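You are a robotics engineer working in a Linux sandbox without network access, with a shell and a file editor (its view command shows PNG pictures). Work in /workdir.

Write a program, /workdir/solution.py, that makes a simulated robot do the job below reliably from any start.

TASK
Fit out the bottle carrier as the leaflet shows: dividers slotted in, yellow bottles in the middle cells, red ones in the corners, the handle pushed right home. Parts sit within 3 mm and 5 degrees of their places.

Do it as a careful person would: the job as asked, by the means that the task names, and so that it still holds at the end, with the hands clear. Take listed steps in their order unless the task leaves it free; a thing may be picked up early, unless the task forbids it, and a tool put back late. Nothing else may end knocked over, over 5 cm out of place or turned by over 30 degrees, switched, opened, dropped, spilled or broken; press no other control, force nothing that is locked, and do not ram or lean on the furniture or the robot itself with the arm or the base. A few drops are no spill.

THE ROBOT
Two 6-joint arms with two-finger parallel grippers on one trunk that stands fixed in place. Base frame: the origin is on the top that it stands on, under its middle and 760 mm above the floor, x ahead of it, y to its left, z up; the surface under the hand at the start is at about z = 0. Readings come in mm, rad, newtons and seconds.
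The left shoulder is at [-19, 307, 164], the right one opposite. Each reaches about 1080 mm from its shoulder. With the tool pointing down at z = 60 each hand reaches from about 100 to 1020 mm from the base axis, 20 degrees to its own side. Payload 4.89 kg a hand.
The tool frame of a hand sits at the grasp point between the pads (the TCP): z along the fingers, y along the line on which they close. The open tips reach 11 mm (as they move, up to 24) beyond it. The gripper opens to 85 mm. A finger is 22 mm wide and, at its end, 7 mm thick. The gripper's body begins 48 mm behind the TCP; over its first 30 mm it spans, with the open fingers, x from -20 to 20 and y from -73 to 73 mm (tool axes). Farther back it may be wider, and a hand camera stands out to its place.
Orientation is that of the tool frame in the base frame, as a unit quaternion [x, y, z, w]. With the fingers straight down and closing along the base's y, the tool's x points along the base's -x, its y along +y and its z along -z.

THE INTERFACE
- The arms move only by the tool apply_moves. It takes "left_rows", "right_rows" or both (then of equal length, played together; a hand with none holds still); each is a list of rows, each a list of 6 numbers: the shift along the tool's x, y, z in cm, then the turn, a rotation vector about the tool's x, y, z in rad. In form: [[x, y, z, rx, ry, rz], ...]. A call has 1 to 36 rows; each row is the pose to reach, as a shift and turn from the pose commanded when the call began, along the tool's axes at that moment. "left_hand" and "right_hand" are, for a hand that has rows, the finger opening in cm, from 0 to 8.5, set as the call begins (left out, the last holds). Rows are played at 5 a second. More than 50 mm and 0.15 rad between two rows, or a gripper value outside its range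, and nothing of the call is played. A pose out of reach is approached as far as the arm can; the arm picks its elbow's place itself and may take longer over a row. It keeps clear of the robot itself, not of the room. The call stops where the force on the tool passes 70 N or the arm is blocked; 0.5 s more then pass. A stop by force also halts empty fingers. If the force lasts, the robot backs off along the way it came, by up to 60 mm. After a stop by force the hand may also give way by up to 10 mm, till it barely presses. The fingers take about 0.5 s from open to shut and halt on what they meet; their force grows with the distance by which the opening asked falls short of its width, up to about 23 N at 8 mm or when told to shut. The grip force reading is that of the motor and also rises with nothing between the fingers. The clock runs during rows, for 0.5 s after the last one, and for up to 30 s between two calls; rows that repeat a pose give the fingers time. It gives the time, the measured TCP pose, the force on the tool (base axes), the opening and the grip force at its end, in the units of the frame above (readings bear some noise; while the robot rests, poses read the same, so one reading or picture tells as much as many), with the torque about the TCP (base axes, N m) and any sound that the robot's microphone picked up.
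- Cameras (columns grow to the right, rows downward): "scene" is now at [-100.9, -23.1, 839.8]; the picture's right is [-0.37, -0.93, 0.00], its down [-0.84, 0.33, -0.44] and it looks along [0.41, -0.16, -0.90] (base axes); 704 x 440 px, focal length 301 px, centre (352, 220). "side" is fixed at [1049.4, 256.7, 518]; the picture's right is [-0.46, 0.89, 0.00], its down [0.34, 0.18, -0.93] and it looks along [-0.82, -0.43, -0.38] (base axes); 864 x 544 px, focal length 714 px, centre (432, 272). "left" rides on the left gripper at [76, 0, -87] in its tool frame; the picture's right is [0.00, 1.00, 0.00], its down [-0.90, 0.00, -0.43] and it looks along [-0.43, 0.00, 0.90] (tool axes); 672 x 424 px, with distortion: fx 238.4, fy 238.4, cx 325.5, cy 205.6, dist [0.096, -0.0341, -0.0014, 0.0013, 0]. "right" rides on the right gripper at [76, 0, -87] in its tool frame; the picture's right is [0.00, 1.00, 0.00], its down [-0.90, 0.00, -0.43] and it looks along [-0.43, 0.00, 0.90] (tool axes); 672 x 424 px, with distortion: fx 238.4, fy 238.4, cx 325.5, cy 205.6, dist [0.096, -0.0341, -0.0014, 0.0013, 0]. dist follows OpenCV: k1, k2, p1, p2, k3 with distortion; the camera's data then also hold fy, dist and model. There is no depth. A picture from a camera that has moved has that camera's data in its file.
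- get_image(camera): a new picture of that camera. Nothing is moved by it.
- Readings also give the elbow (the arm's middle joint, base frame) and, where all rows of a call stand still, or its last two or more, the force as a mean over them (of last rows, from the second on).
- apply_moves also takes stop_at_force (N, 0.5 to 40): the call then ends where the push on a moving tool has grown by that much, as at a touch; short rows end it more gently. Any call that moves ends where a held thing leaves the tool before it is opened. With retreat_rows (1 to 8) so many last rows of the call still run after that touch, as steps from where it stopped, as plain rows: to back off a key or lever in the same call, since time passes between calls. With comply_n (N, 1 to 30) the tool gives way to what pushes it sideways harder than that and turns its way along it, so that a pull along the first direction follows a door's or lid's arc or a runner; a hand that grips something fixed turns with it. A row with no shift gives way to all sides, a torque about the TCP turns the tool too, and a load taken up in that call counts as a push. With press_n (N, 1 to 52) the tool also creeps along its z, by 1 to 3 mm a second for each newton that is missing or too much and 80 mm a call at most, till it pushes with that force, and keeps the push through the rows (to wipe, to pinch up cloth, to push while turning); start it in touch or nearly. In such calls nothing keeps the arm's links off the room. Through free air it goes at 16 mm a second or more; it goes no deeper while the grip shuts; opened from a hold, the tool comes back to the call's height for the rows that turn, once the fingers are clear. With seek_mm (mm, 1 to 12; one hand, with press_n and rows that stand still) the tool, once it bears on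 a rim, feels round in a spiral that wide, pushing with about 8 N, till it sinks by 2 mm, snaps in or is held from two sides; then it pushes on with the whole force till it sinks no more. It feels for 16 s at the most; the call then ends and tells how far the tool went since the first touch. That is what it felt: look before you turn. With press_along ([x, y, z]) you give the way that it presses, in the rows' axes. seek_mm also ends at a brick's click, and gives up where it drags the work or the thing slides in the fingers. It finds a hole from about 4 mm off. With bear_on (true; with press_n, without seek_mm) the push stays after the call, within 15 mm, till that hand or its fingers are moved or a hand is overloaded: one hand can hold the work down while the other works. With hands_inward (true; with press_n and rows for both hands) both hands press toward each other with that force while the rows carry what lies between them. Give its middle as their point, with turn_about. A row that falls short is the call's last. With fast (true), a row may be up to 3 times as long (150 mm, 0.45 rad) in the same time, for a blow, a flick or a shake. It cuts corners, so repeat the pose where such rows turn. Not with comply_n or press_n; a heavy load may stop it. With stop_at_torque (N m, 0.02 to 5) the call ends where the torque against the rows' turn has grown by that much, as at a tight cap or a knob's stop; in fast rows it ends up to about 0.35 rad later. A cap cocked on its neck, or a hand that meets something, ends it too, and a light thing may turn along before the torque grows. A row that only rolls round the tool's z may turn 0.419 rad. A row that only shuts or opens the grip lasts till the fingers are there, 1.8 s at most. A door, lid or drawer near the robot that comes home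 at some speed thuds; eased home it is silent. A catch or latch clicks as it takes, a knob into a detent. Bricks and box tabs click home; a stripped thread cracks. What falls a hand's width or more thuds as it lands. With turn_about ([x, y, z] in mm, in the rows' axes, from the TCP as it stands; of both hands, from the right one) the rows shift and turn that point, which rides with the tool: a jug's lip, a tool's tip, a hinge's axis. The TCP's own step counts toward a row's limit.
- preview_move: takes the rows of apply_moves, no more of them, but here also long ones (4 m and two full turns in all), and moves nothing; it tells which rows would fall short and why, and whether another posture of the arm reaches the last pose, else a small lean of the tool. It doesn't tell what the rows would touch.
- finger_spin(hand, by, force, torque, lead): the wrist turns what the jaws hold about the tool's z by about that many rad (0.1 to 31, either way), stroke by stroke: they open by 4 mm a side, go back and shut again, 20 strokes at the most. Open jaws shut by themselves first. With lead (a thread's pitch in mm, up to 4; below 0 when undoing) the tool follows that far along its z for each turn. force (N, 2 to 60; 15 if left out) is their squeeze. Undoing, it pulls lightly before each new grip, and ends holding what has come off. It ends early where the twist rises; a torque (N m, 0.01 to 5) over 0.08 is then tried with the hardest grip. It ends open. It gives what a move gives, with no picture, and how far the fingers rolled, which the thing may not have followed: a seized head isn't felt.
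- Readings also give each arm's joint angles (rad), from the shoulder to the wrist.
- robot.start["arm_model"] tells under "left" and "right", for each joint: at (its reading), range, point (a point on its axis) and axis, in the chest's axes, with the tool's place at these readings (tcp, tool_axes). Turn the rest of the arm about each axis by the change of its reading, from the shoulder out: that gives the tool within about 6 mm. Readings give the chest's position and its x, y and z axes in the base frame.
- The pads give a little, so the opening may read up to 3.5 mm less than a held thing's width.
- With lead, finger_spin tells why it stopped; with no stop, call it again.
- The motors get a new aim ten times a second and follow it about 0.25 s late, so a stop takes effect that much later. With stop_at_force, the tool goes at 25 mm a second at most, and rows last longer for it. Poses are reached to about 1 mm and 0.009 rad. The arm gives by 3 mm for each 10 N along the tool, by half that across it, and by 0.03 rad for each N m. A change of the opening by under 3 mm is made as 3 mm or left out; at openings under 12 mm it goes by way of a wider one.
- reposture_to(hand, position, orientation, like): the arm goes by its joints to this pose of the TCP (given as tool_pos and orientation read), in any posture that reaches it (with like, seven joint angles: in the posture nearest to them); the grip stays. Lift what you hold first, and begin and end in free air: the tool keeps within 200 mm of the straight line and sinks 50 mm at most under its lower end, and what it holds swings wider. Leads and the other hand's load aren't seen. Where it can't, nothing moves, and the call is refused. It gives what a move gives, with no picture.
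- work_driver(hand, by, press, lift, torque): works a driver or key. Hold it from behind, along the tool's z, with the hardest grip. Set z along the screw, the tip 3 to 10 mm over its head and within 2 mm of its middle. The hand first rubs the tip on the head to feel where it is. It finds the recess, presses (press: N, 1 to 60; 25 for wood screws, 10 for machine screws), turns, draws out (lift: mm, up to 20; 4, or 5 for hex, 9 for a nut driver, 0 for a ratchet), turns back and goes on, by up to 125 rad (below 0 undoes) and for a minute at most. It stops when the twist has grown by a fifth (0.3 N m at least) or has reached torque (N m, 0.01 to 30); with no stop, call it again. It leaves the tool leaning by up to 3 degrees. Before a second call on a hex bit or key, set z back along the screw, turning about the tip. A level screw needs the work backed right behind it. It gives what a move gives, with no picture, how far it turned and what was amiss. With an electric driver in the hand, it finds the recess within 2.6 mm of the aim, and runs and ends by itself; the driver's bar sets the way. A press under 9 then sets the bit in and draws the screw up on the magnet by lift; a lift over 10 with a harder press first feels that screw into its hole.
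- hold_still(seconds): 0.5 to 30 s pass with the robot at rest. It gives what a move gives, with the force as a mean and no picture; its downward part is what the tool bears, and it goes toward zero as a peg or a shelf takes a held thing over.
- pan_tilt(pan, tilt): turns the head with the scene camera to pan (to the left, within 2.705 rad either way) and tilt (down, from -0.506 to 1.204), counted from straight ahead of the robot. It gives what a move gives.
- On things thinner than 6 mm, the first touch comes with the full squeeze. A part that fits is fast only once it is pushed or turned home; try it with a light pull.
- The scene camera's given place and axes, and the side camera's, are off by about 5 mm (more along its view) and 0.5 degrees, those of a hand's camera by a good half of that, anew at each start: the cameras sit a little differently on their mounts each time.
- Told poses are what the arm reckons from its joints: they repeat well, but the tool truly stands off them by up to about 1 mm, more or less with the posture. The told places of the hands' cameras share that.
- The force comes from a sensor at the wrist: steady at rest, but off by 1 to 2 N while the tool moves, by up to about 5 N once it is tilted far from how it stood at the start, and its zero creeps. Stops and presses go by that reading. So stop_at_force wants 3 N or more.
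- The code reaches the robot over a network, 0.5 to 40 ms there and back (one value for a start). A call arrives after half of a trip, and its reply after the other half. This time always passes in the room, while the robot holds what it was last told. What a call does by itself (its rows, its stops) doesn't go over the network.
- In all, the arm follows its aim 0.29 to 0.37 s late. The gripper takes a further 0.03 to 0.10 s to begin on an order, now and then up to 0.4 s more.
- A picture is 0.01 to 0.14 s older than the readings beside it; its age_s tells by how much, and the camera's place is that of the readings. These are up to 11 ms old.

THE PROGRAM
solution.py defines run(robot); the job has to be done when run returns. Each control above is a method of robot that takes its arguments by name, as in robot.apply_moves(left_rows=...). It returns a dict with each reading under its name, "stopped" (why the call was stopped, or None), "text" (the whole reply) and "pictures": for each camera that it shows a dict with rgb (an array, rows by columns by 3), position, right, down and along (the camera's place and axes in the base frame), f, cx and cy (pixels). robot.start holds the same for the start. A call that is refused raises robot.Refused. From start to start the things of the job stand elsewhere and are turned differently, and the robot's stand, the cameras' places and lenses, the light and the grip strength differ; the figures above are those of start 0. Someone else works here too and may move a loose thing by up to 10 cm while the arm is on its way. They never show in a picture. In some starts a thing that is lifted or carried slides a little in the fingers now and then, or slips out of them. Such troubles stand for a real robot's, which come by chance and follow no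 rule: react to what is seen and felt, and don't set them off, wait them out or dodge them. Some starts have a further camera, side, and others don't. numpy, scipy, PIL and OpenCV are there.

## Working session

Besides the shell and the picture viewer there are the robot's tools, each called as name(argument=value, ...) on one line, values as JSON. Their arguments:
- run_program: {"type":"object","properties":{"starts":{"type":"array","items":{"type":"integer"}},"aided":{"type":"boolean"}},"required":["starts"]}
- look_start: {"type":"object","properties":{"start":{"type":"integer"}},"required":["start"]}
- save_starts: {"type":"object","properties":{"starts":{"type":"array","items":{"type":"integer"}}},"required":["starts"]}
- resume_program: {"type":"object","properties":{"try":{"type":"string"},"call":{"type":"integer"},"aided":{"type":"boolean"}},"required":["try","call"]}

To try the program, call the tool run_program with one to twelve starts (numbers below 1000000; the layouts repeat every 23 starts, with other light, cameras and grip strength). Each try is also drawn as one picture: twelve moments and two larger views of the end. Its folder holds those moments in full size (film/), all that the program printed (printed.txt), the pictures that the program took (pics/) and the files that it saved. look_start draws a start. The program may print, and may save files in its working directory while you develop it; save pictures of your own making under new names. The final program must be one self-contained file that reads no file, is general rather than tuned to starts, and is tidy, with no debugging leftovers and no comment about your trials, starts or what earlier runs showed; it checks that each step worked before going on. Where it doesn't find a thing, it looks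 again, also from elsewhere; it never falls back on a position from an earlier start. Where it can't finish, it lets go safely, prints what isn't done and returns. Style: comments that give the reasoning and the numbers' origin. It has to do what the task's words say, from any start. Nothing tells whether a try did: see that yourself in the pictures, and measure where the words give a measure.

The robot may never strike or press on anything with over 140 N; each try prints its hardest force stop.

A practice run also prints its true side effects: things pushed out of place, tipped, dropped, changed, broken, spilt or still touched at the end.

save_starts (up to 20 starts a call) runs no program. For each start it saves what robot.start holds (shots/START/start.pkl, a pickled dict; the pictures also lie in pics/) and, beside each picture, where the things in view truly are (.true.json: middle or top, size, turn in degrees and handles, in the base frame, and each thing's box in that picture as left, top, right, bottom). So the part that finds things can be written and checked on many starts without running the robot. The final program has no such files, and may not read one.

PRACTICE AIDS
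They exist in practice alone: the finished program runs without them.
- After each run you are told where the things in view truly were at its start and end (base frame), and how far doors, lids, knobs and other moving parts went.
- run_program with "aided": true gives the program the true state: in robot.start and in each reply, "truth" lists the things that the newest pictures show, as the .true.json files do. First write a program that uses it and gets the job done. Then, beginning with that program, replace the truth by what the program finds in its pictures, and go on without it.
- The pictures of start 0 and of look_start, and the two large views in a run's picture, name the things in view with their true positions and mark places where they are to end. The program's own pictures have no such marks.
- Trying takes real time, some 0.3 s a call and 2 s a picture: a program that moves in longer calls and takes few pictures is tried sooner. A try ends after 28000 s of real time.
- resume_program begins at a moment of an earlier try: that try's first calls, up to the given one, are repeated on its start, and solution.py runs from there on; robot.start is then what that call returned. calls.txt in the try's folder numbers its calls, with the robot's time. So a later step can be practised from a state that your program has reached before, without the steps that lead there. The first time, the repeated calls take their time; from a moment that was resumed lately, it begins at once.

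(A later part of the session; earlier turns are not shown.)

```bash
cd /workdir; cat src/d_motion.py src/e_vision.py
```

```text
# ------------------------------------------------------------------ moving

# A parked hand is high up and points ahead, which keeps its whole arm out of the other one's way.
PARK = {hand: hand_down((400, 286 * SIDE[hand], 730), 0, -60) for hand in HANDS}
ARM_GAP = 55.0          # the controller halts when the model's balls of the two arms are 36 mm apart
SELF_GAP = 25.0
HEIGHTS = (300, 350, 410, 480, 560)     # of the tool, for ways over things


class Stuck(Exception):
    """The job cannot go on from here."""


def raised(T, z):
    return pose((T[0, 3], T[1, 3], z), T[:3, :3])


def between(A, B, share):
    turned = rotation(share * rotation_vector(A[:3, :3].T @ B[:3, :3]))
    return pose(A[:3, 3] + share * (B[:3, 3] - A[:3, 3]), A[:3, :3] @ turned)


def straight(A, B, count):
    return [between(A, B, share) for share in np.linspace(0, 1, count)]


def distinct(poses):
    return [poses[0], *(B for A, B in zip(poses, poses[1:]) if max(gap(A, B)) > 0.01)]


def level_swing(arm, A, B):
    """A straight way from A to B (a function of the share covered) that turns about the vertical, so that a load stays
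    upright. It turns whichever way the wrist's range allows. None if neither does."""
    least = (heading(B[:3, 1]) - heading(A[:3, 1]) + 180) % 360 - 180
    for yaw in (least, least - np.copysign(360, least)):
        def at(share):
            axes = (turn(Z, share * yaw) @ between(A, turn(Z, -yaw) @ B, share))[:3, :3]
            return pose(A[:3, 3] + share * (B - A)[:3, 3], axes)

        joints = [arm.joints(at(share)) for share in np.linspace(0, 1, 25)]
        if all(q is not None for q in joints) and np.abs(np.diff(joints, axis=0)).max() < 1:
            return at
    return None


def glide(arm, A, B, step=45.0, twist=7.5, loaded=False):
    """Poses from A to B, at most step mm and twist degrees apart, that start and end gently. None if out of reach.

    A short way is straight. A long one with an empty hand is even in the joints, which keeps it within their ranges."""
    qa, qb = arm.joints(A), arm.joints(B, spare=0.7)
    if qa is None or qb is None:
        return None
    if gap(A, B)[1] < 35 and np.linalg.norm((B - A)[:2, 3]) < 180 and abs(qb[5] - qa[5]) < 2:
        at, shares = partial(between, A, B), np.linspace(0, 1, 2)
    else:
        at, shares = level_swing(arm, A, B) if loaded else lambda share: arm.tool(qa + share * (qb - qa)), np.linspace(0, 1, 25)
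    if at is None:
        return None
    coarse = [at(share) for share in shares]
    effort = np.cumsum([0] + [np.max(np.divide(gap(P, Q), (step, twist))) + 1e-6 for P, Q in zip(coarse, coarse[1:])])
    count = int(np.ceil(effort[-1])) + 2
    speed = np.minimum(3, np.minimum(np.arange(count) + 1, count - np.arange(count)))
    return [at(share) for share in np.interp(np.cumsum(speed) / speed.sum() * effort[-1], effort, shares)]


def empty_ways(start, goal):
    """Ways for an empty hand, the lowest first. Near its own foot an arm has little room, so some bend outwards."""
    ways = [[start, goal]]
    for z in (max(start[2, 3], goal[2, 3]), *HEIGHTS):
        up, over = raised(start, max(z, start[2, 3])), raised(goal, max(z, goal[2, 3]))
        outside = hand_down((420, (start[1, 3] + goal[1, 3]) / 2, max(up[2, 3], over[2, 3])))
        ways += [[start, up, over, goal], [start, up, outside, over, goal]]
    return ways


def loaded_ways(start, goal, balls, things):
    """Ways for a hand with a part (its balls in the tool's frame): low, and over the free table before the carrier
    rather than over other things, so that a part that slips does no harm and can be taken again."""

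    def exposure(way):
        """The way's length, with each mm counted up to 21 times where the part is over a thing or within 20 mm of it."""
        total = 0
        for A, B in zip(way, way[1:]):
            shadows = np.linspace(place(A, balls[:, :3]), place(B, balls[:, :3]), 16) * (1, 1, 0) + 30 * Z
            distances = [solid.distance(place(inverse(thing.pose), shadows)) for thing in things for solid in SOLIDS[thing.kind]]
            room = (np.min(distances, axis=0) - balls[:, 3]).min(1)
            total += np.linalg.norm((B - A)[:2, 3]) * np.mean(1 + np.clip(20 - room, 0, 20))
        return total

    # Beyond x = 430 the hand would come near the leaflet and the tableware, which have not been measured.
    lanes = [[start, pose((x, start[1, 3] + aside, 0), start[:3, :3]), pose((x, goal[1, 3], 0), goal[:3, :3]), goal]
             for x in (min(goal[0, 3], 430), 400, 430) for aside in range(-120, 121, 30)]
    lanes = sorted([[start, goal], *lanes], key=exposure)[:3] + [[start, goal]]
    return [[start, *(raised(T, z) for T in lane), goal]
            for lane in lanes for z in sorted((start[2, 3], goal[2, 3], *HEIGHTS)) if z >= start[2, 3]]


class Body:
    """The two arms. Long moves are checked against the things that are known before they are played."""

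    def __init__(self, robot):
        self.robot, self.now = robot, robot.start
        self.arms = {hand: Arm(hand, self.now["arm_model"][hand], np.array(self.now["chest position"])) for hand in HANDS}
        self.aim = {hand: self.tool(hand) for hand in HANDS}    # the commanded pose, from which rows count
        self.things = []                                        # all that has been located
        self.shunned = []                                       # tool poses short of which the fingers met something
        self.load = {hand: None for hand in HANDS}              # (thing, the tool's pose in the thing's frame)
        self.parked = {hand: np.vstack([*arm.links(arm.joints(PARK[hand])), place_balls(PARK[hand], gripper_balls(85))])
                       for hand, arm in self.arms.items()}

    def tool(self, hand):
        return pose(self.now[hand + "_tool_pos"], Rotation.from_quat(self.now[hand + "_orientation"]).as_matrix())

    def width(self, hand):
        return self.now[hand + "_width"]

    def joints(self, hand):
        return np.delete(self.now[hand + "_joint angles"], 2)   # the third entry is a dummy

    def balls(self, hand):
        """The whole arm as it stands."""
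        return np.vstack([*self.arms[hand].links(self.joints(hand)), place_balls(self.tool(hand), gripper_balls(self.width(hand)))])

    def room(self, hand, poses, opening, load=None, but=(), ground=0.0, need=-np.inf, other=None):
        """The least clearance of the arm, its hand and its load over these tool poses; gives up below need.

        The other arm counts as parked, unless its balls are given."""
        things = [thing for thing in self.things if thing not in but and not (load and thing is load[0])]
        other = self.parked[OTHER[hand]] if other is None else other
        own = gripper_balls(opening)
        if load:
            own = np.vstack([own, place_balls(inverse(load[1]), PART_BALLS[load[0].kind])])
        least = 40.0
        for T in poses:
            q = self.arms[hand].joints(T)
            if q is None:
                return -np.inf
            inner, outer = self.arms[hand].links(q)
            front = np.vstack([outer, place_balls(T, own)])
            least = min(clearance(np.vstack([inner, front]), things, least), lowest(front) - ground + 1,
                        ball_gap(inner, front[len(outer):]) - SELF_GAP, ball_gap(other, np.vstack([inner, front])) - ARM_GAP)
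            if least < need:
                break
        return least

    def play(self, hand, poses, opening=None, touch=None):
        """One call. Returns None if the hand got there, else "touched", "lost" or "short"."""
        back = inverse(self.aim[hand])
        call = {hand + "_rows": [[*map(float, (back @ T)[:3, 3] / 10), *map(float, rotation_vector(back @ T))] for T in poses]}
        if opening is not None:
            call[hand + "_hand"] = float(opening) / 10
        if touch:
            call["stop_at_force"] = touch
        self.now = self.robot.apply_moves(**call)
        stopped, off = self.now["stopped"], gap(self.tool(hand), poses[-1])
        if stopped or off[0] > 8 or off[1] > 3:
            self.aim[hand] = self.tool(hand)
            return "short" if not stopped else "lost" if "left the tool" in stopped else "touched"
        # Rows count from the controller's own aim, which is not told; leaning on the reading keeps ours from drifting.
        self.aim[hand] = between(poses[-1], self.tool(hand), 0.3)
        return None

    def follow(self, hand, legs, opening=None, touch=None):
        """Play lists of poses, as many to a call as fit. The last row is repeated, as the arm lags by a third of a second."""
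        calls = [[]]
        for leg in legs:
            for piece in np.array_split(np.array(leg), len(leg) // 36 + 1):
                if len(calls[-1]) + len(piece) > 35:
                    calls.append([])
                calls[-1] += list(piece)
        for poses in calls:
            trouble = self.play(hand, poses + poses[-1:], opening, touch)
            if trouble:
                return trouble
        return None

    def legs(self, hand, start, goals, load, step=45.0, twist=7.5):
        legs = [glide(self.arms[hand], A, B, step, twist, bool(load)) for A, B in zip([start, *goals], goals)]
        return None if any(leg is None for leg in legs) else legs

    def go(self, hand, *goals, step=45.0, twist=7.5, opening=None, touch=None):
        """Straight from pose to pose, unchecked: for short moves whose room was checked when they were chosen."""
        legs = self.legs(hand, self.aim[hand], goals, self.load[hand], step, twist)
        return "short" if legs is None else self.follow(hand, legs, opening, touch)

    def grip(self, hand, opening):
        """Four rows and the half second after them cover the fingers' travel and their latest start."""
        return self.play(hand, [self.aim[hand]] * 4, opening)

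    def route(self, hand, start, goal, opening, load, other):
        """Legs of the first way to the goal that keeps 15 mm clear (or as much as its ends do), else of the clearest."""
        room = partial(self.room, hand, opening=opening, load=load, ground=CLIP_TOP, other=other)
        wanted = min(15.0, room([start, goal]) - 1)
        if load:
            balls = place_balls(inverse(load[1]), PART_BALLS[load[0].kind][::4])
            ways = loaded_ways(start, goal, balls, [thing for thing in self.things if thing is not load[0]])
        else:
            ways = empty_ways(start, goal)
        best, most = None, min(5.0, wanted - 2)
        for way in ways:
            legs = self.legs(hand, start, distinct(way)[1:] or [goal], load, 30 if load else 45)
            least = -np.inf if legs is None else room(sum(legs, []), need=most)
            if least > most:
                best, most = legs, least
                if least >= wanted:
                    break
        return best

    def travel(self, hand, goal, opening=None, touch=None):
        """Go to the goal round everything that is known, after sending the other arm away. Returns as play does."""
        if goal is not PARK[hand]:
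            self.park(OTHER[hand])
        legs = self.route(hand, self.aim[hand], goal, max(self.width(hand), opening or 0), self.load[hand], self.balls(OTHER[hand]))
        return "short" if legs is None else self.follow(hand, legs, opening, touch)

    def park(self, hand):
        if gap(self.tool(hand), PARK[hand])[0] < 20:
            return
        usual = self.arms[hand].joints(self.tool(hand))
        if usual is None or np.abs(usual - self.joints(hand)).max() > 0.2:
            self.reposture(hand, PARK[hand])
        elif self.travel(hand, PARK[hand]):
            raise Stuck(f"the {hand} arm could not get out of the way")

    def reposture(self, hand, goal):
        """From an unusual posture, by the joints, into the usual one."""
        self.now = self.robot.reposture_to(hand=hand, position=goal[:3, 3].tolist(),
                                           orientation=Rotation.from_matrix(goal[:3, :3]).as_quat().tolist(),
                                           like=np.insert(self.arms[hand].joints(goal), 2, 0).tolist())
        self.aim[hand] = self.tool(hand)
# ------------------------------------------------------------------ pictures


def nudge(step):
    """The pose of a small step: a shift in mm and a turn in degrees about x, y and z."""
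    return pose(step[:3], rotation(np.radians(step[3:])))


CLEAR_EDGE = 0.04       # a change of 4 % a pixel is about three times what wood grain and noise give
BEARINGS = 12


def edge_votes(rgb):
    """For each of twelve bearings, how clearly (0 to 1) an edge runs that way at each pixel."""
    gx, gy = cv2.Sobel(rgb, -1, 1, 0, scale=1 / 8), cv2.Sobel(rgb, -1, 0, 1, scale=1 / 8)
    xx, xy, yy = (gx * gx).sum(2), (gx * gy).sum(2), (gy * gy).sum(2)
    # Relative to the local brightness, so that shade matters little; 40 keeps the grain of dark places down.
    power = (xx + yy) / (np.linalg.norm(cv2.blur(rgb, (7, 7)), axis=2) + 40) ** 2
    clear, doubled = power / (power + (2 * CLEAR_EDGE) ** 2), np.arctan2(-2 * xy, yy - xx)
    return np.array([clear * np.exp(6 * (np.cos(doubled - np.float32(2 * np.pi * k / BEARINGS)) - 1)) for k in range(BEARINGS)])


def soften(votes, blur):
    """Blurred, so that a coarse search does not step over an edge, and less their surroundings, so that clutter earns nothing."""
    return np.array([cv2.GaussianBlur(layer, (0, 0), blur) - cv2.blur(layer, (21, 21)) for layer in votes])


def bearing_index(directions):
    return np.rint(np.arctan2(directions[..., 1], directions[..., 0]) * BEARINGS / np.pi).astype(int) % BEARINGS


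class View:
    """One picture, with the camera's pose and the balls of the robot that may stand in its way."""

    def __init__(self, picture, correction, blockers):
        self.rgb = cv2.GaussianBlur(picture["rgb"].astype(np.float32), (0, 0), 0.6)
        axes = Rotation.from_matrix(np.array([picture["right"], picture["down"], picture["along"]]).T).as_matrix()
        self.told = pose(picture["position"], axes)
        self.pose = self.told @ correction
        self.focal = np.array([picture["f"], picture.get("fy", picture["f"])])
        self.centre = np.array([picture["cx"], picture["cy"]])
        self.distortion = picture.get("dist", np.zeros(5))
        self.blockers = blockers

    @cached_property
    def votes(self):
        """Edge votes for a coarse and for a fine search."""
        votes = edge_votes(self.rgb)
        return soften(votes, 2.0), soften(votes, 0.7)

    def pixels(self, points, camera=None):
        camera = self.pose if camera is None else camera
        local = (points - camera[:3, 3]) @ camera[:3, :3]
        x, y = (local[..., k] / np.maximum(local[..., 2], 1e-3) for k in (0, 1))
        k1, k2, p1, p2, k3 = self.distortion
        r2 = np.minimum(x * x + y * y, 2.6)     # beyond the picture's corners the polynomial would fold back
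        stretch = 1 + r2 * (k1 + r2 * (k2 + r2 * k3))
        x, y = np.clip(x, -9, 9), np.clip(y, -9, 9)
        bent = np.stack([x * stretch + 2 * p1 * x * y + p2 * (r2 + 2 * x * x), y * stretch + p1 * (r2 + 2 * y * y) + 2 * p2 * x * y], -1)
        return bent * self.focal + self.centre

    def framed(self, pixels, margin=3):
        return np.all((pixels > margin) & (pixels < np.array(self.rgb.shape[1::-1]) - 1 - margin), axis=-1)

    def sees(self, points, things):
        """Which points are in the picture and hidden neither by the robot nor by one of the things."""
        seen = self.framed(self.pixels(points))
        eye = self.pose[:3, 3]
        rays, balls = points[seen] - eye, self.blockers[:, :3] - eye
        reach = np.linalg.norm(rays, axis=1)[:, None]
        along = rays @ balls.T / reach
        blocked = (along > 0) & (along < reach) & ((balls ** 2).sum(1) - along ** 2 < self.blockers[:, 3] ** 2)
        seen[seen] = ~blocked.any(1)
        for thing in things:
            back = inverse(thing.pose)
            for solid in OPAQUE[thing.kind]:
                # Shrunk a little, so that a body does not hide its own edges.
                seen[seen] = ~solid.hides(place(back, eye), place(back, points[seen]), -0.3)
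        return seen

    def sample(self, pixels, image=None):
        image = self.rgb if image is None else image
        flat = pixels.reshape(len(pixels), -1, 2).astype(np.float32)
        return cv2.remap(image, flat, None, cv2.INTER_LINEAR, borderMode=cv2.BORDER_REPLICATE).reshape(*pixels.shape[:-1], *image.shape[2:])


# ------------------------------------------------------------------ outlines


def strokes(lines, spacing):
    """Points along straight lines, short of their ends, and the lines' directions there."""
    points, directions = [], []
    for a, b in np.array(lines, float):
        count = max(1, int(np.linalg.norm(b - a) / spacing))
        points.append(a + np.outer((np.arange(count) + 0.5) / count, b - a))
        directions.append(np.tile(unit(b - a), (count, 1)))
    return np.vstack(points), np.vstack(directions)


def chain(corners):
    return list(zip(corners, corners[1:]))


def carrier_outline():
    # The boards' edges are bevelled, so the inner ones show 0.9 and 0.4 mm outside the inner faces.
    end_inner, half_inner = END_INNER + 0.9, HALF_INNER + 0.4
    lines = []
    for s in (-1, 1):
        lines += [((-END_INNER, s * v, WALL_TOP), (END_INNER, s * v, WALL_TOP)) for v in (half_inner, HALF_OUTER)]
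        lines += chain([(-END_OUTER, s * HALF_OUTER, 0), (END_OUTER, s * HALF_OUTER, 0)])
        lines += chain([(s * END_OUTER, -HALF_OUTER, 0), (s * END_OUTER, HALF_OUTER, 0)])
        for u, shape in ((end_inner, END_SHAPE[1:4]), (END_OUTER, END_SHAPE[:4])):
            lines.append(((s * u, -14, END_TOP), (s * u, 14, END_TOP)))
            for t in (-1, 1):
                lines += chain([(s * u, t * v, z) for v, z in shape])
    return strokes(lines, 4.0)


def sheet_outline(kind, eye):
    height = SHEET_SIZE[kind][1]
    slot = (height - SLOT_DEPTH, height - CHAMFER) if kind == "long" else (CHAMFER, SLOT_DEPTH)
    along, across = [], []
    for leaf in leaves(kind):
        along += [(leaf[0], leaf[1]), (leaf[4], leaf[5])]
        for foot, brow in ((leaf[3], leaf[4]), (leaf[6], leaf[5])):     # the two chamfers at the leaf's top
            at_slot = abs(foot[0]) < 50
            along.append([(foot[0], z) for z in (slot if at_slot else (CHAMFER, height - CHAMFER))])
            beyond = np.sign(foot[0] - brow[0]) * (eye[0] - foot[0])
            if at_slot and kind == "short":     # the web above its slot leaves a dark groove beside each leaf
                across += [brow, (foot[0], height)]
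            elif beyond < height - eye[2]:      # the chamfer faces away from the eye
                across.append(brow)
            else:
                across += [foot, brow] if at_slot and beyond > 0 else [foot]
    # Seen edge-on, as in the hand, only the short edges across its top tell where a divider is along its length
    # and how it is pitched. The long ones are then thinned out, or their slight bias would outvote these.
    lengthwise = strokes([[(x, s * SHEET / 2, z) for x, z in line] for line in along for s in (-1, 1)], 25 if abs(eye[1]) < 8 else 4)
    crosswise = strokes([((x, -1.8, z), (x, 1.8, z)) for x, z in across], 0.6 if abs(eye[1]) < 8 else 1.2)
    return np.vstack([lengthwise[0], crosswise[0]]), np.vstack([lengthwise[1], crosswise[1]])


def turned_outline(shape, eye):
    """The silhouette of a turned shape with flat ends, and the rim of its top."""
    out, bearing = np.hypot(*eye[:2]), np.arctan2(eye[1], eye[0])
    rings = np.array([(0, shape[0][1]), *shape, (0, shape[-1][1])], float)
    rise = np.diff(rings, axis=0)
    # A point of a band faces the eye where swing * cos(its angle from the eye's bearing) + level > 0.
    swing, level = rise[:, 1] * out, -rise[:, 1] * rings[:-1, 0] - rise[:, 0] * (eye[2] - rings[:-1, 1])
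    lines = []
    for k, (radius, z) in enumerate(shape):
        angles = np.linspace(-np.pi, np.pi, int(2 * radius) + 1)
        facing = np.cos((angles[1:] + angles[:-1]) / 2)[:, None] * swing[k:k + 2] + level[k:k + 2] > 0
        arcs = chain([(radius * np.cos(bearing + a), radius * np.sin(bearing + a), z) for a in angles])
        lines += [arc for arc, (below, above) in zip(arcs, facing) if below != above or (above and k == len(shape) - 1)]
        if k and abs(level[k]) < swing[k]:
            for a in bearing + np.arccos(-level[k] / swing[k]) * np.array([-1, 1]):
                lines.append([(r * np.cos(a), r * np.sin(a), height) for r, height in shape[k - 1:k + 1]])
    return lines


CARRIER_OUTLINE = carrier_outline()


def outline(kind, eye):
    """Points on the edges that a thing may show to an eye (in its own frame), and the edges' directions."""
    if kind == "carrier":
        return CARRIER_OUTLINE
    if kind in SHEET_SIZE:
        return sheet_outline(kind, eye)
    return strokes([line for shape in TURNED[kind] for line in turned_outline(shape, eye)], 4.0)


class Edges:
    """The edges of a thing as one view should show them."""

    def __init__(self, view, thing, others):
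        points, directions = outline(thing.kind, place(inverse(thing.pose), view.pose[:3, 3]))
        world = place(thing.pose, points)
        at = view.pixels(world)
        run = view.pixels(place(thing.pose, points + directions)) - at
        # An edge that points at the camera has no direction in the picture.
        keep = np.linalg.norm(run, axis=1) * np.linalg.norm(world - view.pose[:3, 3], axis=1) > 0.25 * view.focal[0]
        keep[keep] = view.sees(world[keep], [thing, *others])
        self.view, self.points, self.at, self.along = view, points[keep], at[keep], unit(run[keep])
        self.across = self.along[:, ::-1] * (1, -1)

    def shifts(self, where, camera=None):
        """How far each edge point moves across its edge when thing and camera are at these poses."""
        return ((self.view.pixels(place(where, self.points), camera) - self.at) * self.across).sum(1)

    def votes(self, poses, fine):
        """For each of many poses of the thing, the sum of the picture's votes along its edges."""
        table = self.view.votes[fine]
        pixels = self.view.pixels(self.points @ poses[:, :3, :3].transpose(0, 2, 1) + poses[:, None, :3, 3])
        columns, rows = np.moveaxis(np.rint(pixels).astype(int), -1, 0)
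        return table[bearing_index(self.along), np.clip(rows, 0, table.shape[1] - 1), np.clip(columns, 0, table.shape[2] - 1)].sum(1)

    def nearest(self, spread):
        """For each point the offset of the clearest edge within about spread pixels, and that edge's weight from 0 to 1."""
        if not len(self.at):
            return np.zeros((2, 0))
        steps = np.arange(-5.5, 5.6, 0.5)
        grid = (self.at[:, None, None] + steps[:, None, None] * self.across[:, None, None]
                + np.array([-1.5, 0, 1.5])[:, None] * self.along[:, None, None])
        colours = self.view.sample(grid).mean(2)
        sharp = np.linalg.norm(colours[:, 2:] - colours[:, :-2], axis=2) / (np.linalg.norm(colours, axis=2).mean(1, keepdims=True) + 40)
        before, peak, after, offsets = sharp[:, :-2], sharp[:, 1:-1], sharp[:, 2:], steps[2:-2]
        weight = np.where((peak > before) & (peak >= after), peak ** 2 / (peak ** 2 + CLEAR_EDGE ** 2), 0)
        best = (weight * np.exp(-0.5 * (offsets / spread) ** 2)).argmax(1)
        a, b, c, w = (values[np.arange(len(best)), best] for values in (before, peak, after, weight))
        return offsets[best] + 0.25 * (a - c) / np.minimum(a - 2 * b + c, -1e-9) * (w > 0), w


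def slopes(function, count):
    """The derivatives of a function of so many numbers, at zero."""
    zero = function(np.zeros(count))
    return np.array([(function(0.05 * step) - zero) / 0.05 for step in np.eye(count)]).T


def robust_step(slope, offsets, weights, prior, scale):
    """The least-squares step that explains the offsets, with outliers set aside. prior = (value so far, spread)."""
    step = np.zeros(slope.shape[1])
    for narrow in (3, 2, 1.4, 1, 1):
        w = weights / (1 + ((offsets - slope @ step) / (narrow * scale)) ** 2) ** 2
        normal = slope.T @ (w[:, None] * slope) + np.diag(prior[1] ** -2.0)
        step = np.linalg.solve(normal, slope.T @ (w * offsets) - prior[0] / prior[1] ** 2)
    return step, normal


class Fit:
    """A thing's pose after fitting its outline to pictures. Of the count outline points in view, the share support lies on edges."""

    def __init__(self, views, thing, others, ranges, pivot=None, search=True):
        """ranges: how far the thing may be off along and about each axis of the pivot frame (its own if None)."""
        self.views, self.thing, self.others = views, thing, [other for other in others if other is not thing]
        self.free, self.pivot = np.flatnonzero(ranges), thing.pose if pivot is None else pivot
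        ranges = np.array(ranges, float)[self.free]
        self.pose, self.support, self.count, self.numbers = thing.pose, 0.0, 0, np.zeros(len(ranges))
        for spread in [None] * search + [2.5, 1.5, 1.2]:
            edges = [Edges(view, Thing(thing.kind, self.pose), self.others) for view in views]
            slope = slopes(lambda step: np.concatenate([e.shifts(self.moved(self.numbers + step)[0]) for e in edges]), len(ranges))
            self.count = len(slope)
            if self.count < 12:
                self.support = 0.0
                return
            if spread is None:
                step = self.search(edges, slope, ranges)
            else:
                offsets, weights = np.hstack([e.nearest(spread) for e in edges])
                step, normal = robust_step(slope, offsets, weights, (self.numbers, ranges / 3), 0.8)
                self.support = float(np.mean(weights * (np.abs(offsets - slope @ step) < 0.8)))
            self.numbers = self.numbers + step
            self.pose = self.moved(self.numbers)[0]
        self.spread = np.sqrt(np.diag(np.linalg.inv(normal)))

    def moved(self, numbers):
        """The thing's pose for each row of numbers."""
        steps = np.zeros((len(np.atleast_2d(numbers)), 6))
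        steps[:, self.free] = numbers
        poses = np.tile(np.eye(4), (len(steps), 1, 1))
        poses[:, :3, :3], poses[:, :3, 3] = Rotation.from_rotvec(steps[:, 3:], degrees=True).as_matrix(), steps[:, :3]
        return self.pivot @ poses @ (inverse(self.pivot) @ self.thing.pose)

    def search(self, edges, slope, ranges):
        """Of all steps within the ranges, the one that lays most of the outline on edges. Coarse to fine."""
        pixel = 1 / np.maximum(np.percentile(np.abs(slope), 90, axis=0), 1e-3)     # what shifts the outline by a pixel
        centres, extent = np.zeros((1, len(ranges))), ranges
        for fine, stride in enumerate((2.5, 1.0)):
            counts = np.maximum(2 * extent / (stride * pixel), 1)
            while counts.prod() * len(centres) > 4000:
                counts = np.maximum(0.9 * counts, 1)
            counts = np.rint(counts).astype(int) | 1
            axes = [(np.arange(n) - n // 2) * 2 * r / n for n, r in zip(counts, extent)]
            steps = (centres[:, None] + np.stack(np.meshgrid(*axes), -1).reshape(-1, len(ranges))).reshape(-1, len(ranges))
            poses = self.moved(steps)
            centres = steps[np.argsort(-sum(e.votes(poses, fine) for e in edges))[:10]]
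            extent = np.minimum(extent, 1.5 * extent / counts)
        return centres[0]


def calibrate(views, carrier, others):
    """The correction of a camera's told mount, and the carrier's pose, from views of the carrier from several sides."""
    # Each view is first fitted by itself, as the mount's error puts the carrier elsewhere in each.
    edges, others = [], [other for other in others if other is not carrier]
    for view in views:
        fit = Fit([view], carrier, others, (15, 15, 0, 0, 0, 5))
        fit = Fit([view], Thing("carrier", fit.pose), others, (9, 9, 16, 0, 0, 1.5))
        fit = Fit([view], Thing("carrier", fit.pose), others, (4, 4, 7, 0.8, 0.8, 1.5), search=False)
        if fit.support > 0.5:
            edges.append(Edges(view, Thing("carrier", fit.pose), others))
    if len(edges) < 2:
        return None
    # A mount is off by about 3 mm, more along the view, and 0.3 degrees; the tool stands off its told place by up to 1 mm.
    spreads = np.r_[3, 3, 6, 0.4, 0.4, 0.4, 20, 20, 5, [0.25] * 3 * len(edges)]
    numbers = np.zeros(len(spreads))

    def shifts(n):
        where = carrier.pose @ nudge([n[6], n[7], 0, 0, 0, n[8]])
        return np.concatenate([e.shifts(where, pose(off) @ e.view.told @ nudge(n[:6])) for e, off in zip(edges, n[9:].reshape(-1, 3))])

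    offsets, weights = np.hstack([e.nearest(1.2) for e in edges])
    for scale in (8, 1.5, 0.7):
        slope = slopes(lambda step: shifts(numbers + step), len(numbers))
        numbers += robust_step(slope, offsets - shifts(numbers), weights / 4, (numbers, spreads), scale)[0]
    return nudge(numbers[:6]), carrier.pose @ nudge([numbers[6], numbers[7], 0, 0, 0, numbers[8]])
```

```bash
cd /workdir; cat src/f_finding.py src/g_scene.py
```

```text
# ------------------------------------------------------------------ finding things on the table

GRID = 2.0
REACH_X, REACH_Y = np.arange(70, 560, GRID), np.arange(-690, 500, GRID)     # the table, as far as both arms work on it
ON_SIDE = turn(Y, 90)       # lays a turned part down, its z along x


def tints(rgb):
    """How far (0 to 1) each colour is that of the light wood, of a bottle's cap or filling, or of the green knob."""
    r, g, b = np.moveaxis(rgb, -1, 0)
    warmth, hue = (r - b) / (r + 10), (g - b) / np.maximum(r - b, 1)     # hue: 0 for red, 0.55 for the wood, 0.7 for yellow

    def above(value, limit, width):
        return np.clip((value - limit) / width + 0.5, 0, 1)

    warm = above(warmth, 0.25, 0.15)
    return {"wood": warm * above(hue, 0.38, 0.15) * above(0.8, hue, 0.1),
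            "red": warm * above(0.25, hue, 0.15),
            "yellow": warm * above(hue, 0.5, 0.15) * above(0.9, hue, 0.1),
            "green": above((g - np.maximum(r, b)) / (g + 10), 0.12, 0.15)}


def shows_knob(view, where):
    """Whether a picture is green where the knob of a handle at this pose would be."""
    pixels = view.pixels(place(where, [(x, y, z) for x in (-6, 6) for y in (-6, 6) for z in (230, 234, 238)]))
    return np.mean(view.framed(pixels) * tints(view.sample(pixels))["green"]) > 0.5


def strip(start, end, half, y=0.0):
    return chain([(start, y - half), (end, y - half), (end, y + half), (start, y + half), (start, y - half)])


class Pattern:
    """What a resting thing shows from above, in a level plane at some height over its origin: edges, and coloured spots."""

    def __init__(self, kind, height, lines, spots, colours, repeat, attitude=np.eye(4)):
        self.kind, self.height, self.spots, self.colours, self.attitude = kind, height, np.array(spots, float), colours, attitude
        self.points, self.directions = strokes(lines, 8.0)
        self.yaws = np.arange(0, repeat, 3.0)       # after repeat degrees it looks the same


def sheet_pattern(kind):
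    length, height = SHEET_SIZE[kind]
    ends = [((x, -SHEET / 2), (x, SHEET / 2)) for x in (-length / 2, length / 2)]
    return Pattern(kind, height, strip(-length / 2, length / 2, SHEET / 2) + 2 * ends,
                   [(x * length, 0) for x in (-0.45, -0.3, -0.1, 0.1, 0.3, 0.45)], ["wood"], 180)


def handle_pattern(slope):
    """Its knob is higher than its tip by the slope, as it is on a flat top."""
    return Pattern("handle", 2 * slope, strip(0, ROD_LENGTH, ROD_RADIUS) + strip(ROD_LENGTH, HANDLE_LENGTH, KNOB_RADIUS),
                   [(x, y) for x in (229, 236) for y in (-5, 5)], ["green"], 360, turn(Y, -slope) @ ON_SIDE)


WALL_MIDDLE = (HALF_INNER + HALF_OUTER) / 2
PATTERNS = {
    "carrier": Pattern("carrier", WALL_TOP, [line for s in (-1, 1) for line in strip(-END_OUTER, END_OUTER, 4, s * WALL_MIDDLE)],
                       [(u, v) for u in (-98, -50, 0, 50, 98) for v in (-WALL_MIDDLE, WALL_MIDDLE)], ["wood"], 180),
    "long": sheet_pattern("long"),
    "short": sheet_pattern("short"),
    "handle": handle_pattern(0),
    "fallen handle": handle_pattern(np.degrees((KNOB_RADIUS - ROD_RADIUS) / ROD_LENGTH)),
    "bottle": Pattern("bottle", BOTTLE_HEIGHT, chain([CAP_RADIUS * np.array([np.cos(a), np.sin(a)]) for a in np.linspace(0, 2 * np.pi, 25)]),
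                      [(0, 0), (9, 0), (0, 9), (-9, 0), (0, -9)], ["red", "yellow"], 1),
    "fallen bottle": Pattern("bottle", 0, strip(0, 90, BOTTLE_RADIUS)[::2] + 3 * strip(CAP_FOOT, BOTTLE_HEIGHT, CAP_RADIUS),
                             [(8, 0), (75, 0), (95, 0), (157, -8), (157, 0), (157, 8)], ["red", "yellow"], 360, ON_SIDE),
}


def plan(views, z, things):
    """The views laid onto a level plane and averaged: edge votes and tints. Only what lies in the plane agrees in all."""
    points = np.stack([*np.meshgrid(REACH_X, REACH_Y), np.full((len(REACH_Y), len(REACH_X)), z)], -1)
    total, count = 0, 0
    for view in views:
        seen = view.sees(points[2::5, 2::5].reshape(-1, 3), things).reshape(points[2::5, 2::5].shape[:2])
        seen = cv2.resize(seen.astype(np.float32), points.shape[1::-1])
        rgb = view.sample(view.pixels(points))
        colours = tints(rgb)
        total, count = total + seen * np.array([*soften(edge_votes(rgb), 1.0), *colours.values()]), count + seen
    mean = total / (count + 0.3)
    return mean[:BEARINGS], dict(zip(colours, mean[BEARINGS:]))


def candidates(views, pattern, base, things):
    """The likeliest places for a pattern whose origin is at the height base, the best first."""
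    votes, colours = plan(views, base + pattern.height, things)
    rim = int(HANDLE_LENGTH / GRID) + 5
    layers = np.pad(np.array([*votes, *(colours[name] for name in pattern.colours)]), ((0, 0), (rim, rim), (rim, rim)))
    shape = votes.shape[1:]

    def mean(indices, points):
        total = np.zeros(shape, np.float32)
        for index, (x, y) in zip(indices, np.rint(points / GRID).astype(int) + rim):
            total += layers[index, y:y + shape[0], x:x + shape[1]]
        return total / len(points)

    scores = []
    for yaw in pattern.yaws:
        R = turn(Z, yaw)[:2, :2].T
        scores += [mean(bearing_index(pattern.directions @ R), pattern.points @ R) * mean([BEARINGS + k] * len(pattern.spots), pattern.spots @ R)
                   for k in range(len(pattern.colours))]
    best, which = np.max(scores, 0), np.argmax(scores, 0)
    rows, columns = np.nonzero((best == cv2.dilate(best, np.ones((13, 13), np.uint8))) & (best > 0.01))
    for row, column in sorted(zip(rows, columns), key=lambda at: -best[at]):
        yaw, colour = divmod(which[row, column], len(pattern.colours))
        where = shift(REACH_X[column], REACH_Y[row], base) @ turn(Z, pattern.yaws[yaw]) @ pattern.attitude
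        yield best[row, column], Thing(pattern.kind, where, pattern.colours[colour] if pattern.kind == "bottle" else None)


def middle(thing):
    corners = np.vstack([solid.corners for solid in SOLIDS[thing.kind]])
    return place(thing.pose, (corners.min(0) + corners.max(0)) / 2)


def overlaps(thing, others):
    """Whether a thing would be inside the carrier or run through one of the others."""
    if thing.kind == "carrier":
        return False
    balls = place_balls(thing.pose, PART_BALLS[thing.kind])
    inside = [np.all(np.abs(place(inverse(other.pose), balls[:, :3])[:, :2]) < (END_OUTER, HALF_OUTER), axis=1).any()
              for other in others if other.kind == "carrier"]
    return any(inside) or clearance(balls, others) < -4


def upright(thing):
    return angle_between(thing.pose[:3, 2], Z) < 10


def refit(views, thing, others, slack, search=True):
    """Fit a resting thing that may have been shifted by up to slack mm and turned a little."""
    spin = 0 if thing.kind == "bottle" and upright(thing) else 2 + slack / 3
    return Fit(views, thing, others, (slack, slack, 1.5, 0, 0, spin), pose(middle(thing)), search)
# ------------------------------------------------------------------ knowing where everything is

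STOCK = {("long", None): 1, ("short", None): 2, ("bottle", "yellow"): 2, ("bottle", "red"): 4, ("handle", None): 1}
# The patterns to look for, and the heights at which their origins may rest: on a board, or on the table beside it.
RESTS = [("bottle", BOARD_TOP), ("handle", CRADLE), ("long", BOARD_TOP), ("short", BOARD_TOP),
         ("bottle", 0.0), ("long", 0.0), ("short", 0.0),
         *((name, base + radius) for name, radius in (("fallen bottle", BOTTLE_RADIUS), ("fallen handle", ROD_RADIUS)) for base in (0, BOARD_TOP))]
# The share of its outline that has to lie on edges for a thing to count as seen. Glass shows less of it than wood.
PROOF = {"carrier": 0.45, "long": 0.5, "short": 0.5, "handle": 0.45, "bottle": 0.42}


class Mishap(Exception):
    """A step went wrong, and has to be begun again."""


def in_view(fit):
    """Whether enough of a thing's outline is in the picture to judge it by: 100 mm of a part's, 400 mm of the carrier's."""
    return fit.count >= (100 if fit.thing.kind == "carrier" else 25)


def seen(fit):
    return in_view(fit) and fit.support >= PROOF[fit.thing.kind]


def plain(fit):
    """Shifted along its length, a thing still lays much of its outline on edges; so only a wide pass is beyond doubt."""
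    return in_view(fit) and fit.support >= PROOF[fit.thing.kind] + 0.12


def likelier(known, other, margin):
    """Of two fits the first, which is nearer to what was known before, unless the other one is clearly better."""
    return other if other and other.support > known.support + margin else known


class Scene:
    """The cameras, and what they have shown so far."""

    def __init__(self, body):
        self.body, self.things = body, body.things
        self.things.append(Thing("fixtures", np.eye(4)))
        self.mounts = {camera: np.eye(4) for camera in (*HANDS, "scene")}   # corrections of the cameras' told places
        self.carrier = None
        self.seats = {}         # the parts that are in the carrier, with their poses in its frame

    def look(self, camera):
        picture = self.body.robot.get_image(camera=camera)["pictures"][camera]
        for hand, load in self.body.load.items():
            if load:
                load[0].pose = self.body.tool(hand) @ inverse(load[1])
        balls = np.vstack([self.body.balls(hand) for hand in HANDS])
        housing = np.linalg.norm(balls[:, :3] - picture["position"], axis=1) < balls[:, 3] + 30
        return View(picture, self.mounts[camera], balls[~housing])

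    def look_from(self, hand, poses):
        """Pictures from those of the tool poses that the hand can get to."""
        return [self.look(hand) for T in poses if not self.body.travel(hand, T)]

    def loose(self):
        held = [load[0] for load in self.body.load.values() if load]
        return [thing for thing in self.things if (thing.kind, thing.colour) in STOCK and thing not in self.seats and thing not in held]

    def missing(self, kind, colour):
        return STOCK[kind, colour] - sum((thing.kind, thing.colour) == (kind, colour) for thing in self.things)

    def move_carrier(self, where):
        # Its x points to the robot's right, the end at which the leaflet shows the handle going in.
        self.carrier.pose = where @ turn(Z, 180 * (where[1, 0] > 0))
        for part, seat in self.seats.items():
            part.pose = self.carrier.pose @ seat

    def discover(self, views, name, base, others, accept=lambda thing: True):
        """The best fit of a pattern in the views that does not overlap one of the others, or None."""
        best, most = None, 0
        pattern = PATTERNS[name]
        hopefuls = ((score, thing) for score, thing in candidates(views, pattern, base, others) if accept(thing) and not overlaps(thing, others))
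        for score, thing in islice(hopefuls, 5):
            fit = refit(views, thing, others, 8)
            if len(views) > 1:      # the cameras disagree by a few mm, so each view has its own say on whether it is there
                singles = [refit([view], Thing(thing.kind, fit.pose), others, 4, search=False) for view in views]
                fit.support = np.average([some.support for some in singles], weights=[some.count + 1e-6 for some in singles])
            if seen(fit) and score * fit.support > most:
                best, most = fit, score * fit.support
                if plain(fit):
                    break
        return best

    def gather(self, views):
        """Add the parts that are still missing, as far as the views show them."""
        for name, base in RESTS:
            kind = PATTERNS[name].kind
            while any(self.missing(*sort) > 0 for sort in STOCK if sort[0] == kind):
                fit = self.discover(views, name, base, self.things, lambda thing: self.missing(thing.kind, thing.colour) > 0)
                if not fit:
                    break
                self.things.append(Thing(kind, fit.pose, fit.thing.colour))

    def look_down(self):
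        """The head's picture of the table, with both arms out of its way."""
        for hand in HANDS:      # straight up first, as it may not yet be known what stands round them
            if self.body.aim[hand][2, 3] < 415:
                self.body.go(hand, raised(self.body.aim[hand], 420))
        for hand in ("right", "left"):
            self.body.park(hand)
        self.body.now = self.body.robot.pan_tilt(pan=0.0, tilt=1.15)
        return self.look("scene")

    def lookouts(self, hand, wide):
        """Tool poses from which a hand's camera looks straight down (a lean of 25) on its own side of the carrier."""
        y = self.carrier.pose[1, 3] if self.carrier else 0
        spots = [(480, 0), (480, 200), (300, 330), (480, 400)] if wide else [(380, 180), (360, 300)]
        return [hand_down((x, y + SIDE[hand] * out, 340), 0, 25) for x, out in spots]

    def find_carrier(self, views):
        fit = self.discover(views, "carrier", 0.0, self.things[:1])
        if fit and not self.carrier:
            self.carrier = Thing("carrier", fit.pose)
            self.things.append(self.carrier)
        if fit:
            self.move_carrier(fit.pose)
        return bool(fit)

    def calibrate(self, hand):
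        """Turning the hand over the carrier tells the camera's true mount from the carrier's true place."""
        views = []
        for yaws in ((0, 90, -90), (45, -45)):
            views += self.look_from(hand, [hand_down(self.carrier.pose[:3, 3] + 290 * Z, SIDE[hand] * yaw, 10) for yaw in yaws])
            result = calibrate(views, self.carrier, self.things)
            if result:
                self.mounts[hand] = result[0]
                self.move_carrier(result[1])
                for view in views:
                    view.pose = view.told @ result[0]
                return views
            self.find_carrier(views[-1:])
        raise Stuck(f"the {hand} camera did not show the carrier clearly")

    def survey(self, first=False):
        """Find the carrier and all loose parts afresh: with the head, then with the hands, from more places if need be."""
        head = self.look_down()
        if not self.carrier or not seen(refit([head], self.carrier, self.things, 15)):
            if not self.find_carrier([head]) and not self.find_carrier(self.look_from("left", self.lookouts("left", True))):
                raise Stuck("the carrier was not found")
        views = []
        for hand in ("right", "left"):
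            views += self.calibrate(hand) if first else []
            views += self.look_from(hand, self.lookouts(hand, False))
        # The head's camera is about 10 mm off at the table; the carrier, which the hands have measured, sets it right.
        fit = refit([head], self.carrier, self.things, 15)
        if seen(fit):
            head.pose = self.carrier.pose @ inverse(fit.pose) @ head.pose
        for hand in (None, "left", "right"):
            views += self.look_from(hand, self.lookouts(hand, True)) if hand else [head]
            for thing in self.loose():
                self.things.remove(thing)
            self.gather(views)
            if not any(self.missing(*sort) for sort in STOCK):
                break

    def follow(self, view, thing):
        """Check a resting thing against a picture, and find it again if it has been moved. Tells if it was seen."""
        fit = likelier(refit([view], thing, self.things, 1.5, search=False), refit([view], thing, self.things, 8), 0.06)
        if in_view(fit) and not plain(fit):
            others = [other for other in self.things if other is not thing and not (thing is self.carrier and other in self.seats)]
            rests = [("carrier", 0.0)] if thing is self.carrier else [rest for rest in RESTS if PATTERNS[rest[0]].kind == thing.kind]

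            def near(new):      # someone may move a thing by 100 mm
                return new.colour == thing.colour and np.linalg.norm(middle(new) - middle(thing)) < 150

            for name, base in rests:
                fit = likelier(fit, self.discover([view], name, base, others, near), 0.12)
        if seen(fit) and thing is self.carrier:
            self.move_carrier(fit.pose)
        elif seen(fit):
            thing.pose = fit.pose
        return seen(fit)

    def review(self, hand, part):
        """Look at a part that is about to be taken, and at what stands round it. Tells if the part was seen."""
        view = self.look(hand)
        for thing in [self.carrier, *self.loose()]:
            if thing is not part and np.linalg.norm((middle(thing) - middle(part))[:2]) < 200:
                self.follow(view, thing)
        return self.follow(view, part)
```

```bash
cd /workdir; cat src/h_ways.py
```

```text
# ------------------------------------------------------------------ how each part is held and where it goes

CLEAR = END_TOP + 18            # whatever is this high passes over the carrier, the tallest of the things
HOME = END_OUTER - ROD_LENGTH   # where the handle's tip is when its knob meets the end board
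# With its tip here the handle's middle of mass, 135 mm back, is in the outer half of the first hole. If it tips
# at all, its tip goes up, away from the bottles' caps.
BALANCED = -31.0
LEVEL = inverse(ON_SIDE)
LIFT = shift(0, 0, 40)          # clears the 10 mm clips even if the part slides 20 mm down in the fingers
TIGHT, AMPLE = 2.0, 12.0        # the least clearance accepted, and one beyond which more is no better


def threaded(u):
    """The handle in the line of the two holes, with its tip at u."""
    return shift(u, 0, HOLE_HEIGHT) @ ON_SIDE


# The leaflet's steps, with each part's place in the carrier's frame. Parts come in from its +y side, so far cells go first.
STEPS = [("long", None, shift(0, 0, FLOOR)),
         *(("short", None, shift(u, 0, FLOOR) @ turn(Z, 90)) for u in (CELL / 2, -CELL / 2)),
         *(("bottle", "yellow", shift(0, v, FLOOR)) for v in (-CELL / 2, CELL / 2)),
         *(("bottle", "red", shift(u, v, FLOOR)) for u in (CELL, -CELL) for v in (-CELL / 2, CELL / 2)),
         ("handle", None, threaded(HOME))]


def across_side(z, lean, back):
    """Grips on a lying turned part at z along its axis, with the TCP short of the axis by back, and the camera on either side."""
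    return [LEVEL @ hand_down((z, 0, 0), 0, lean) @ turn(Z, flip) @ shift(0, 0, -back) for flip in (0, 180)]


# grips: poses of the tool in the part's frame, the best first. spins: turns about its z after which the part is the same.
# The fingers' opening on the way to it, what they read while they hold it (the pads give), and their opening to leave it.
Hold = namedtuple("Hold", "grips spins opening width release")
HOLDS = {
    # A divider is held by its top, leaning so that the camera sees both of its ends. The short one is held off
    # its middle, where the finger tips would meet the long one.
    "long": Hold([hand_down((x, 0, 74), 0, lean) for x, lean in ((0, 15), (5, 12), (15, 0))], (0, 180), 35, 6, 16),
    "short": Hold([hand_down((x, 0, 97), 0, lean) for x, lean in ((25, 25), (25, 30))], (0, 180), 35, 6, 16),
    "bottle": Hold([hand_down((0, 0, 163), 0, lean) for lean in (0, 10, -10, 20, -20, 30)], range(-180, 180, 15), 52, 27, 46),
    # By its body, near its middle of mass, and leaning towards the cap: once it is upright the hand still points down a little.
    "fallen bottle": Hold([grip for z, lean in ((45, 30), (60, 30), (60, 38), (75, 25)) for grip in across_side(z, lean, 8)],
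                          (0, 12, -12), 68, 54, 80),
    # Far enough back that the fingers are still outside the carrier when the handle is balanced in the first hole.
    "handle": Hold([grip for lean in (10, 0, -10, 18) for back in (13, 17) for grip in across_side(160, lean, back)],
                   (0, 8, -8, 16, -16, 26, -26), 36, 15.5, 40),
    # Far enough from the tip that the fingers are clear of the second end board when the handle is home.
    "threaded handle": Hold([grip for lean, back in ((0, 12), (10, 12), (-10, 12), (0, 17)) for grip in across_side(48, lean, back)],
                            (0, 15, -15), 32, 15.5, 32),
}


def ways_in(kind, seat, height=0):
    """Ways into a seat, as the part's poses in the carrier's frame. The last but one is just inside the opening.

    They begin 20 mm beside the carrier, on the side away from the robot, and at least at this height."""
    if kind == "handle":
        # First alongside the carrier, since from before the hole the hand's camera sees neither hole nor carrier.
        before = threaded(END_OUTER + 15)
        approach = [raised(T, max(height, HOLE_HEIGHT)) for T in (shift(0, 120) @ threaded(-60), shift(0, 50) @ before, before)]
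        ways = [distinct([*approach, before, threaded(END_INNER - 10), threaded(BALANCED)])]
    elif kind == "threaded handle":
        ways = [[*map(threaded, (-END_INNER + 15, -END_INNER - 10, HOME))]]
    else:
        # The long divider has only 0.5 mm to spare at each end, so it passes between the tall ends turned a little.
        # A corner bottle keeps 4 mm further from them till it is over its cell.
        asides = {"long": [turn(Z, 20), turn(Z, -20)], "short": [np.eye(4), turn(Z, 12), turn(Z, -12)],
                  "bottle": [shift(-4 * np.sign(seat[0, 3]))]}[kind]
        low, inside = (113, 65) if kind == "bottle" else (93, 70)   # low is 13 mm over the short dividers, or 11 over the walls
        ways = []
        for aside in asides:
            above = raised(seat @ aside, max(height, low))
            beside = shift(0, HALF_OUTER + 20 - (place_balls(above, PART_BALLS[kind]) @ (0, 1, 0, -1)).min())
            ways.append(distinct([beside @ above, above, raised(above, low), raised(seat, low), raised(seat, inside), seat]))
    return [[T @ turn(Z, spin) for T in way] for way in ways for spin in HOLDS[kind].spins]


def open_ways(kind, seat, frame, others):
    """The ways into a seat that the part itself has room to begin: low ones, or else those over what stands before it."""
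    for height in (0, CLEAR):
        ways = [way for way in ways_in(kind, seat, height)
                if clearance(np.vstack([place_balls(frame @ T, PART_BALLS[kind]) for T in straight(*way[:2], 9)]), others) > TIGHT]
        if ways:
            break
    return ways


def ways_down(spots):
    """Ways to stand a bottle on any of these spots, in the base frame."""
    return [[pose((*spot[:2], z)) @ turn(Z, spin) for z in (CLEAR, spot[2])] for spot in spots for spin in range(0, 360, 20)]


def over(T, least=0):
    """The tool's pose straight above T, and at least so much, at which the finger tips clear everything."""
    return raised(T, max(T[2, 3] + least, CLEAR + 30))


def aloft(kind, T):
    """A part's pose straight above T at which it clears everything."""
    return shift(0, 0, max(CLEAR - lowest(place_balls(T, PART_BALLS[kind])), 0)) @ T


Plan = namedtuple("Plan", "hand hold way")      # hold: the tool's pose in the part's frame


def merit(body, hand, path, opening, part):
    """The room along a path of tool poses, less a little for a hand that is rolled sideways. Below TIGHT it won't do."""
    if any(body.arms[hand].joints(T, spare=1) is None for T in path) or any(close(path[-1], T, (12, 8)) for T in body.shunned):
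        return -np.inf
    poses = [T for A, B in zip(path, path[1:]) for T in straight(A, B, int(gap(A, B)[0] / 30) + 2)]
    ground = np.clip(lowest(place_balls(part.pose, PART_BALLS[part.kind])), 0, BOARD_TOP)    # the table or a board
    room = body.room(hand, poses[::-1], opening, but=[part], ground=ground, need=TIGHT)
    return min(room, AMPLE) - 6 * abs(path[-1][2, 1]) if room >= TIGHT else -np.inf


def choose(body, hands, part, hold, frame, ways, allowed=lambda T: True, carried=True):
    """The roomiest plan to take a part and bring it along one of the ways (given in frame), with its score."""
    best, most = None, -np.inf
    for hand in hands:
        arm = body.arms[hand]
        for rank, grip in enumerate(hold.grips):
            if most >= AMPLE - 1.5 - 0.4 * rank:
                break
            takes = [turn(Z, spin) @ grip for spin in hold.spins]
            takes = [(merit(body, hand, [over(part.pose @ take), part.pose @ take], hold.opening, part), take) for take in takes]
            takes = [(room, take, arm.joints(over(part.pose @ take))[5]) for room, take in takes if room > -np.inf]
            puts = [(merit(body, hand, [frame @ T @ grip for T in way], hold.release + 4, part), way)
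                    for way in ways if takes and allowed(frame @ way[-1] @ grip)]
            puts = [(room, way, arm.joints(frame @ way[0] @ grip)[5]) for room, way in puts if room > -np.inf]
            # Each radian that the wrist has to roll counts as a little less room, and more so with a load.
            pairs = [(min(room, later) - 0.4 * rank - 0.2 * abs(roll) - 0.5 * abs(roll - then), take, way)
                     for room, take, roll in takes for later, way, then in puts]
            for score, take, way in sorted(pairs, key=lambda pair: -pair[0])[:6]:
                ends = LIFT @ part.pose @ take, frame @ way[0] @ grip
                if score > most and (not carried or body.route(hand, *ends, hold.width, (part, take), body.parked[OTHER[hand]])):
                    # The way is made to fit the part's own frame, whichever spin it is taken at.
                    best, most = Plan(hand, take, [T @ grip @ inverse(take) for T in way]), score
        if best:
            break
    return most, best
```

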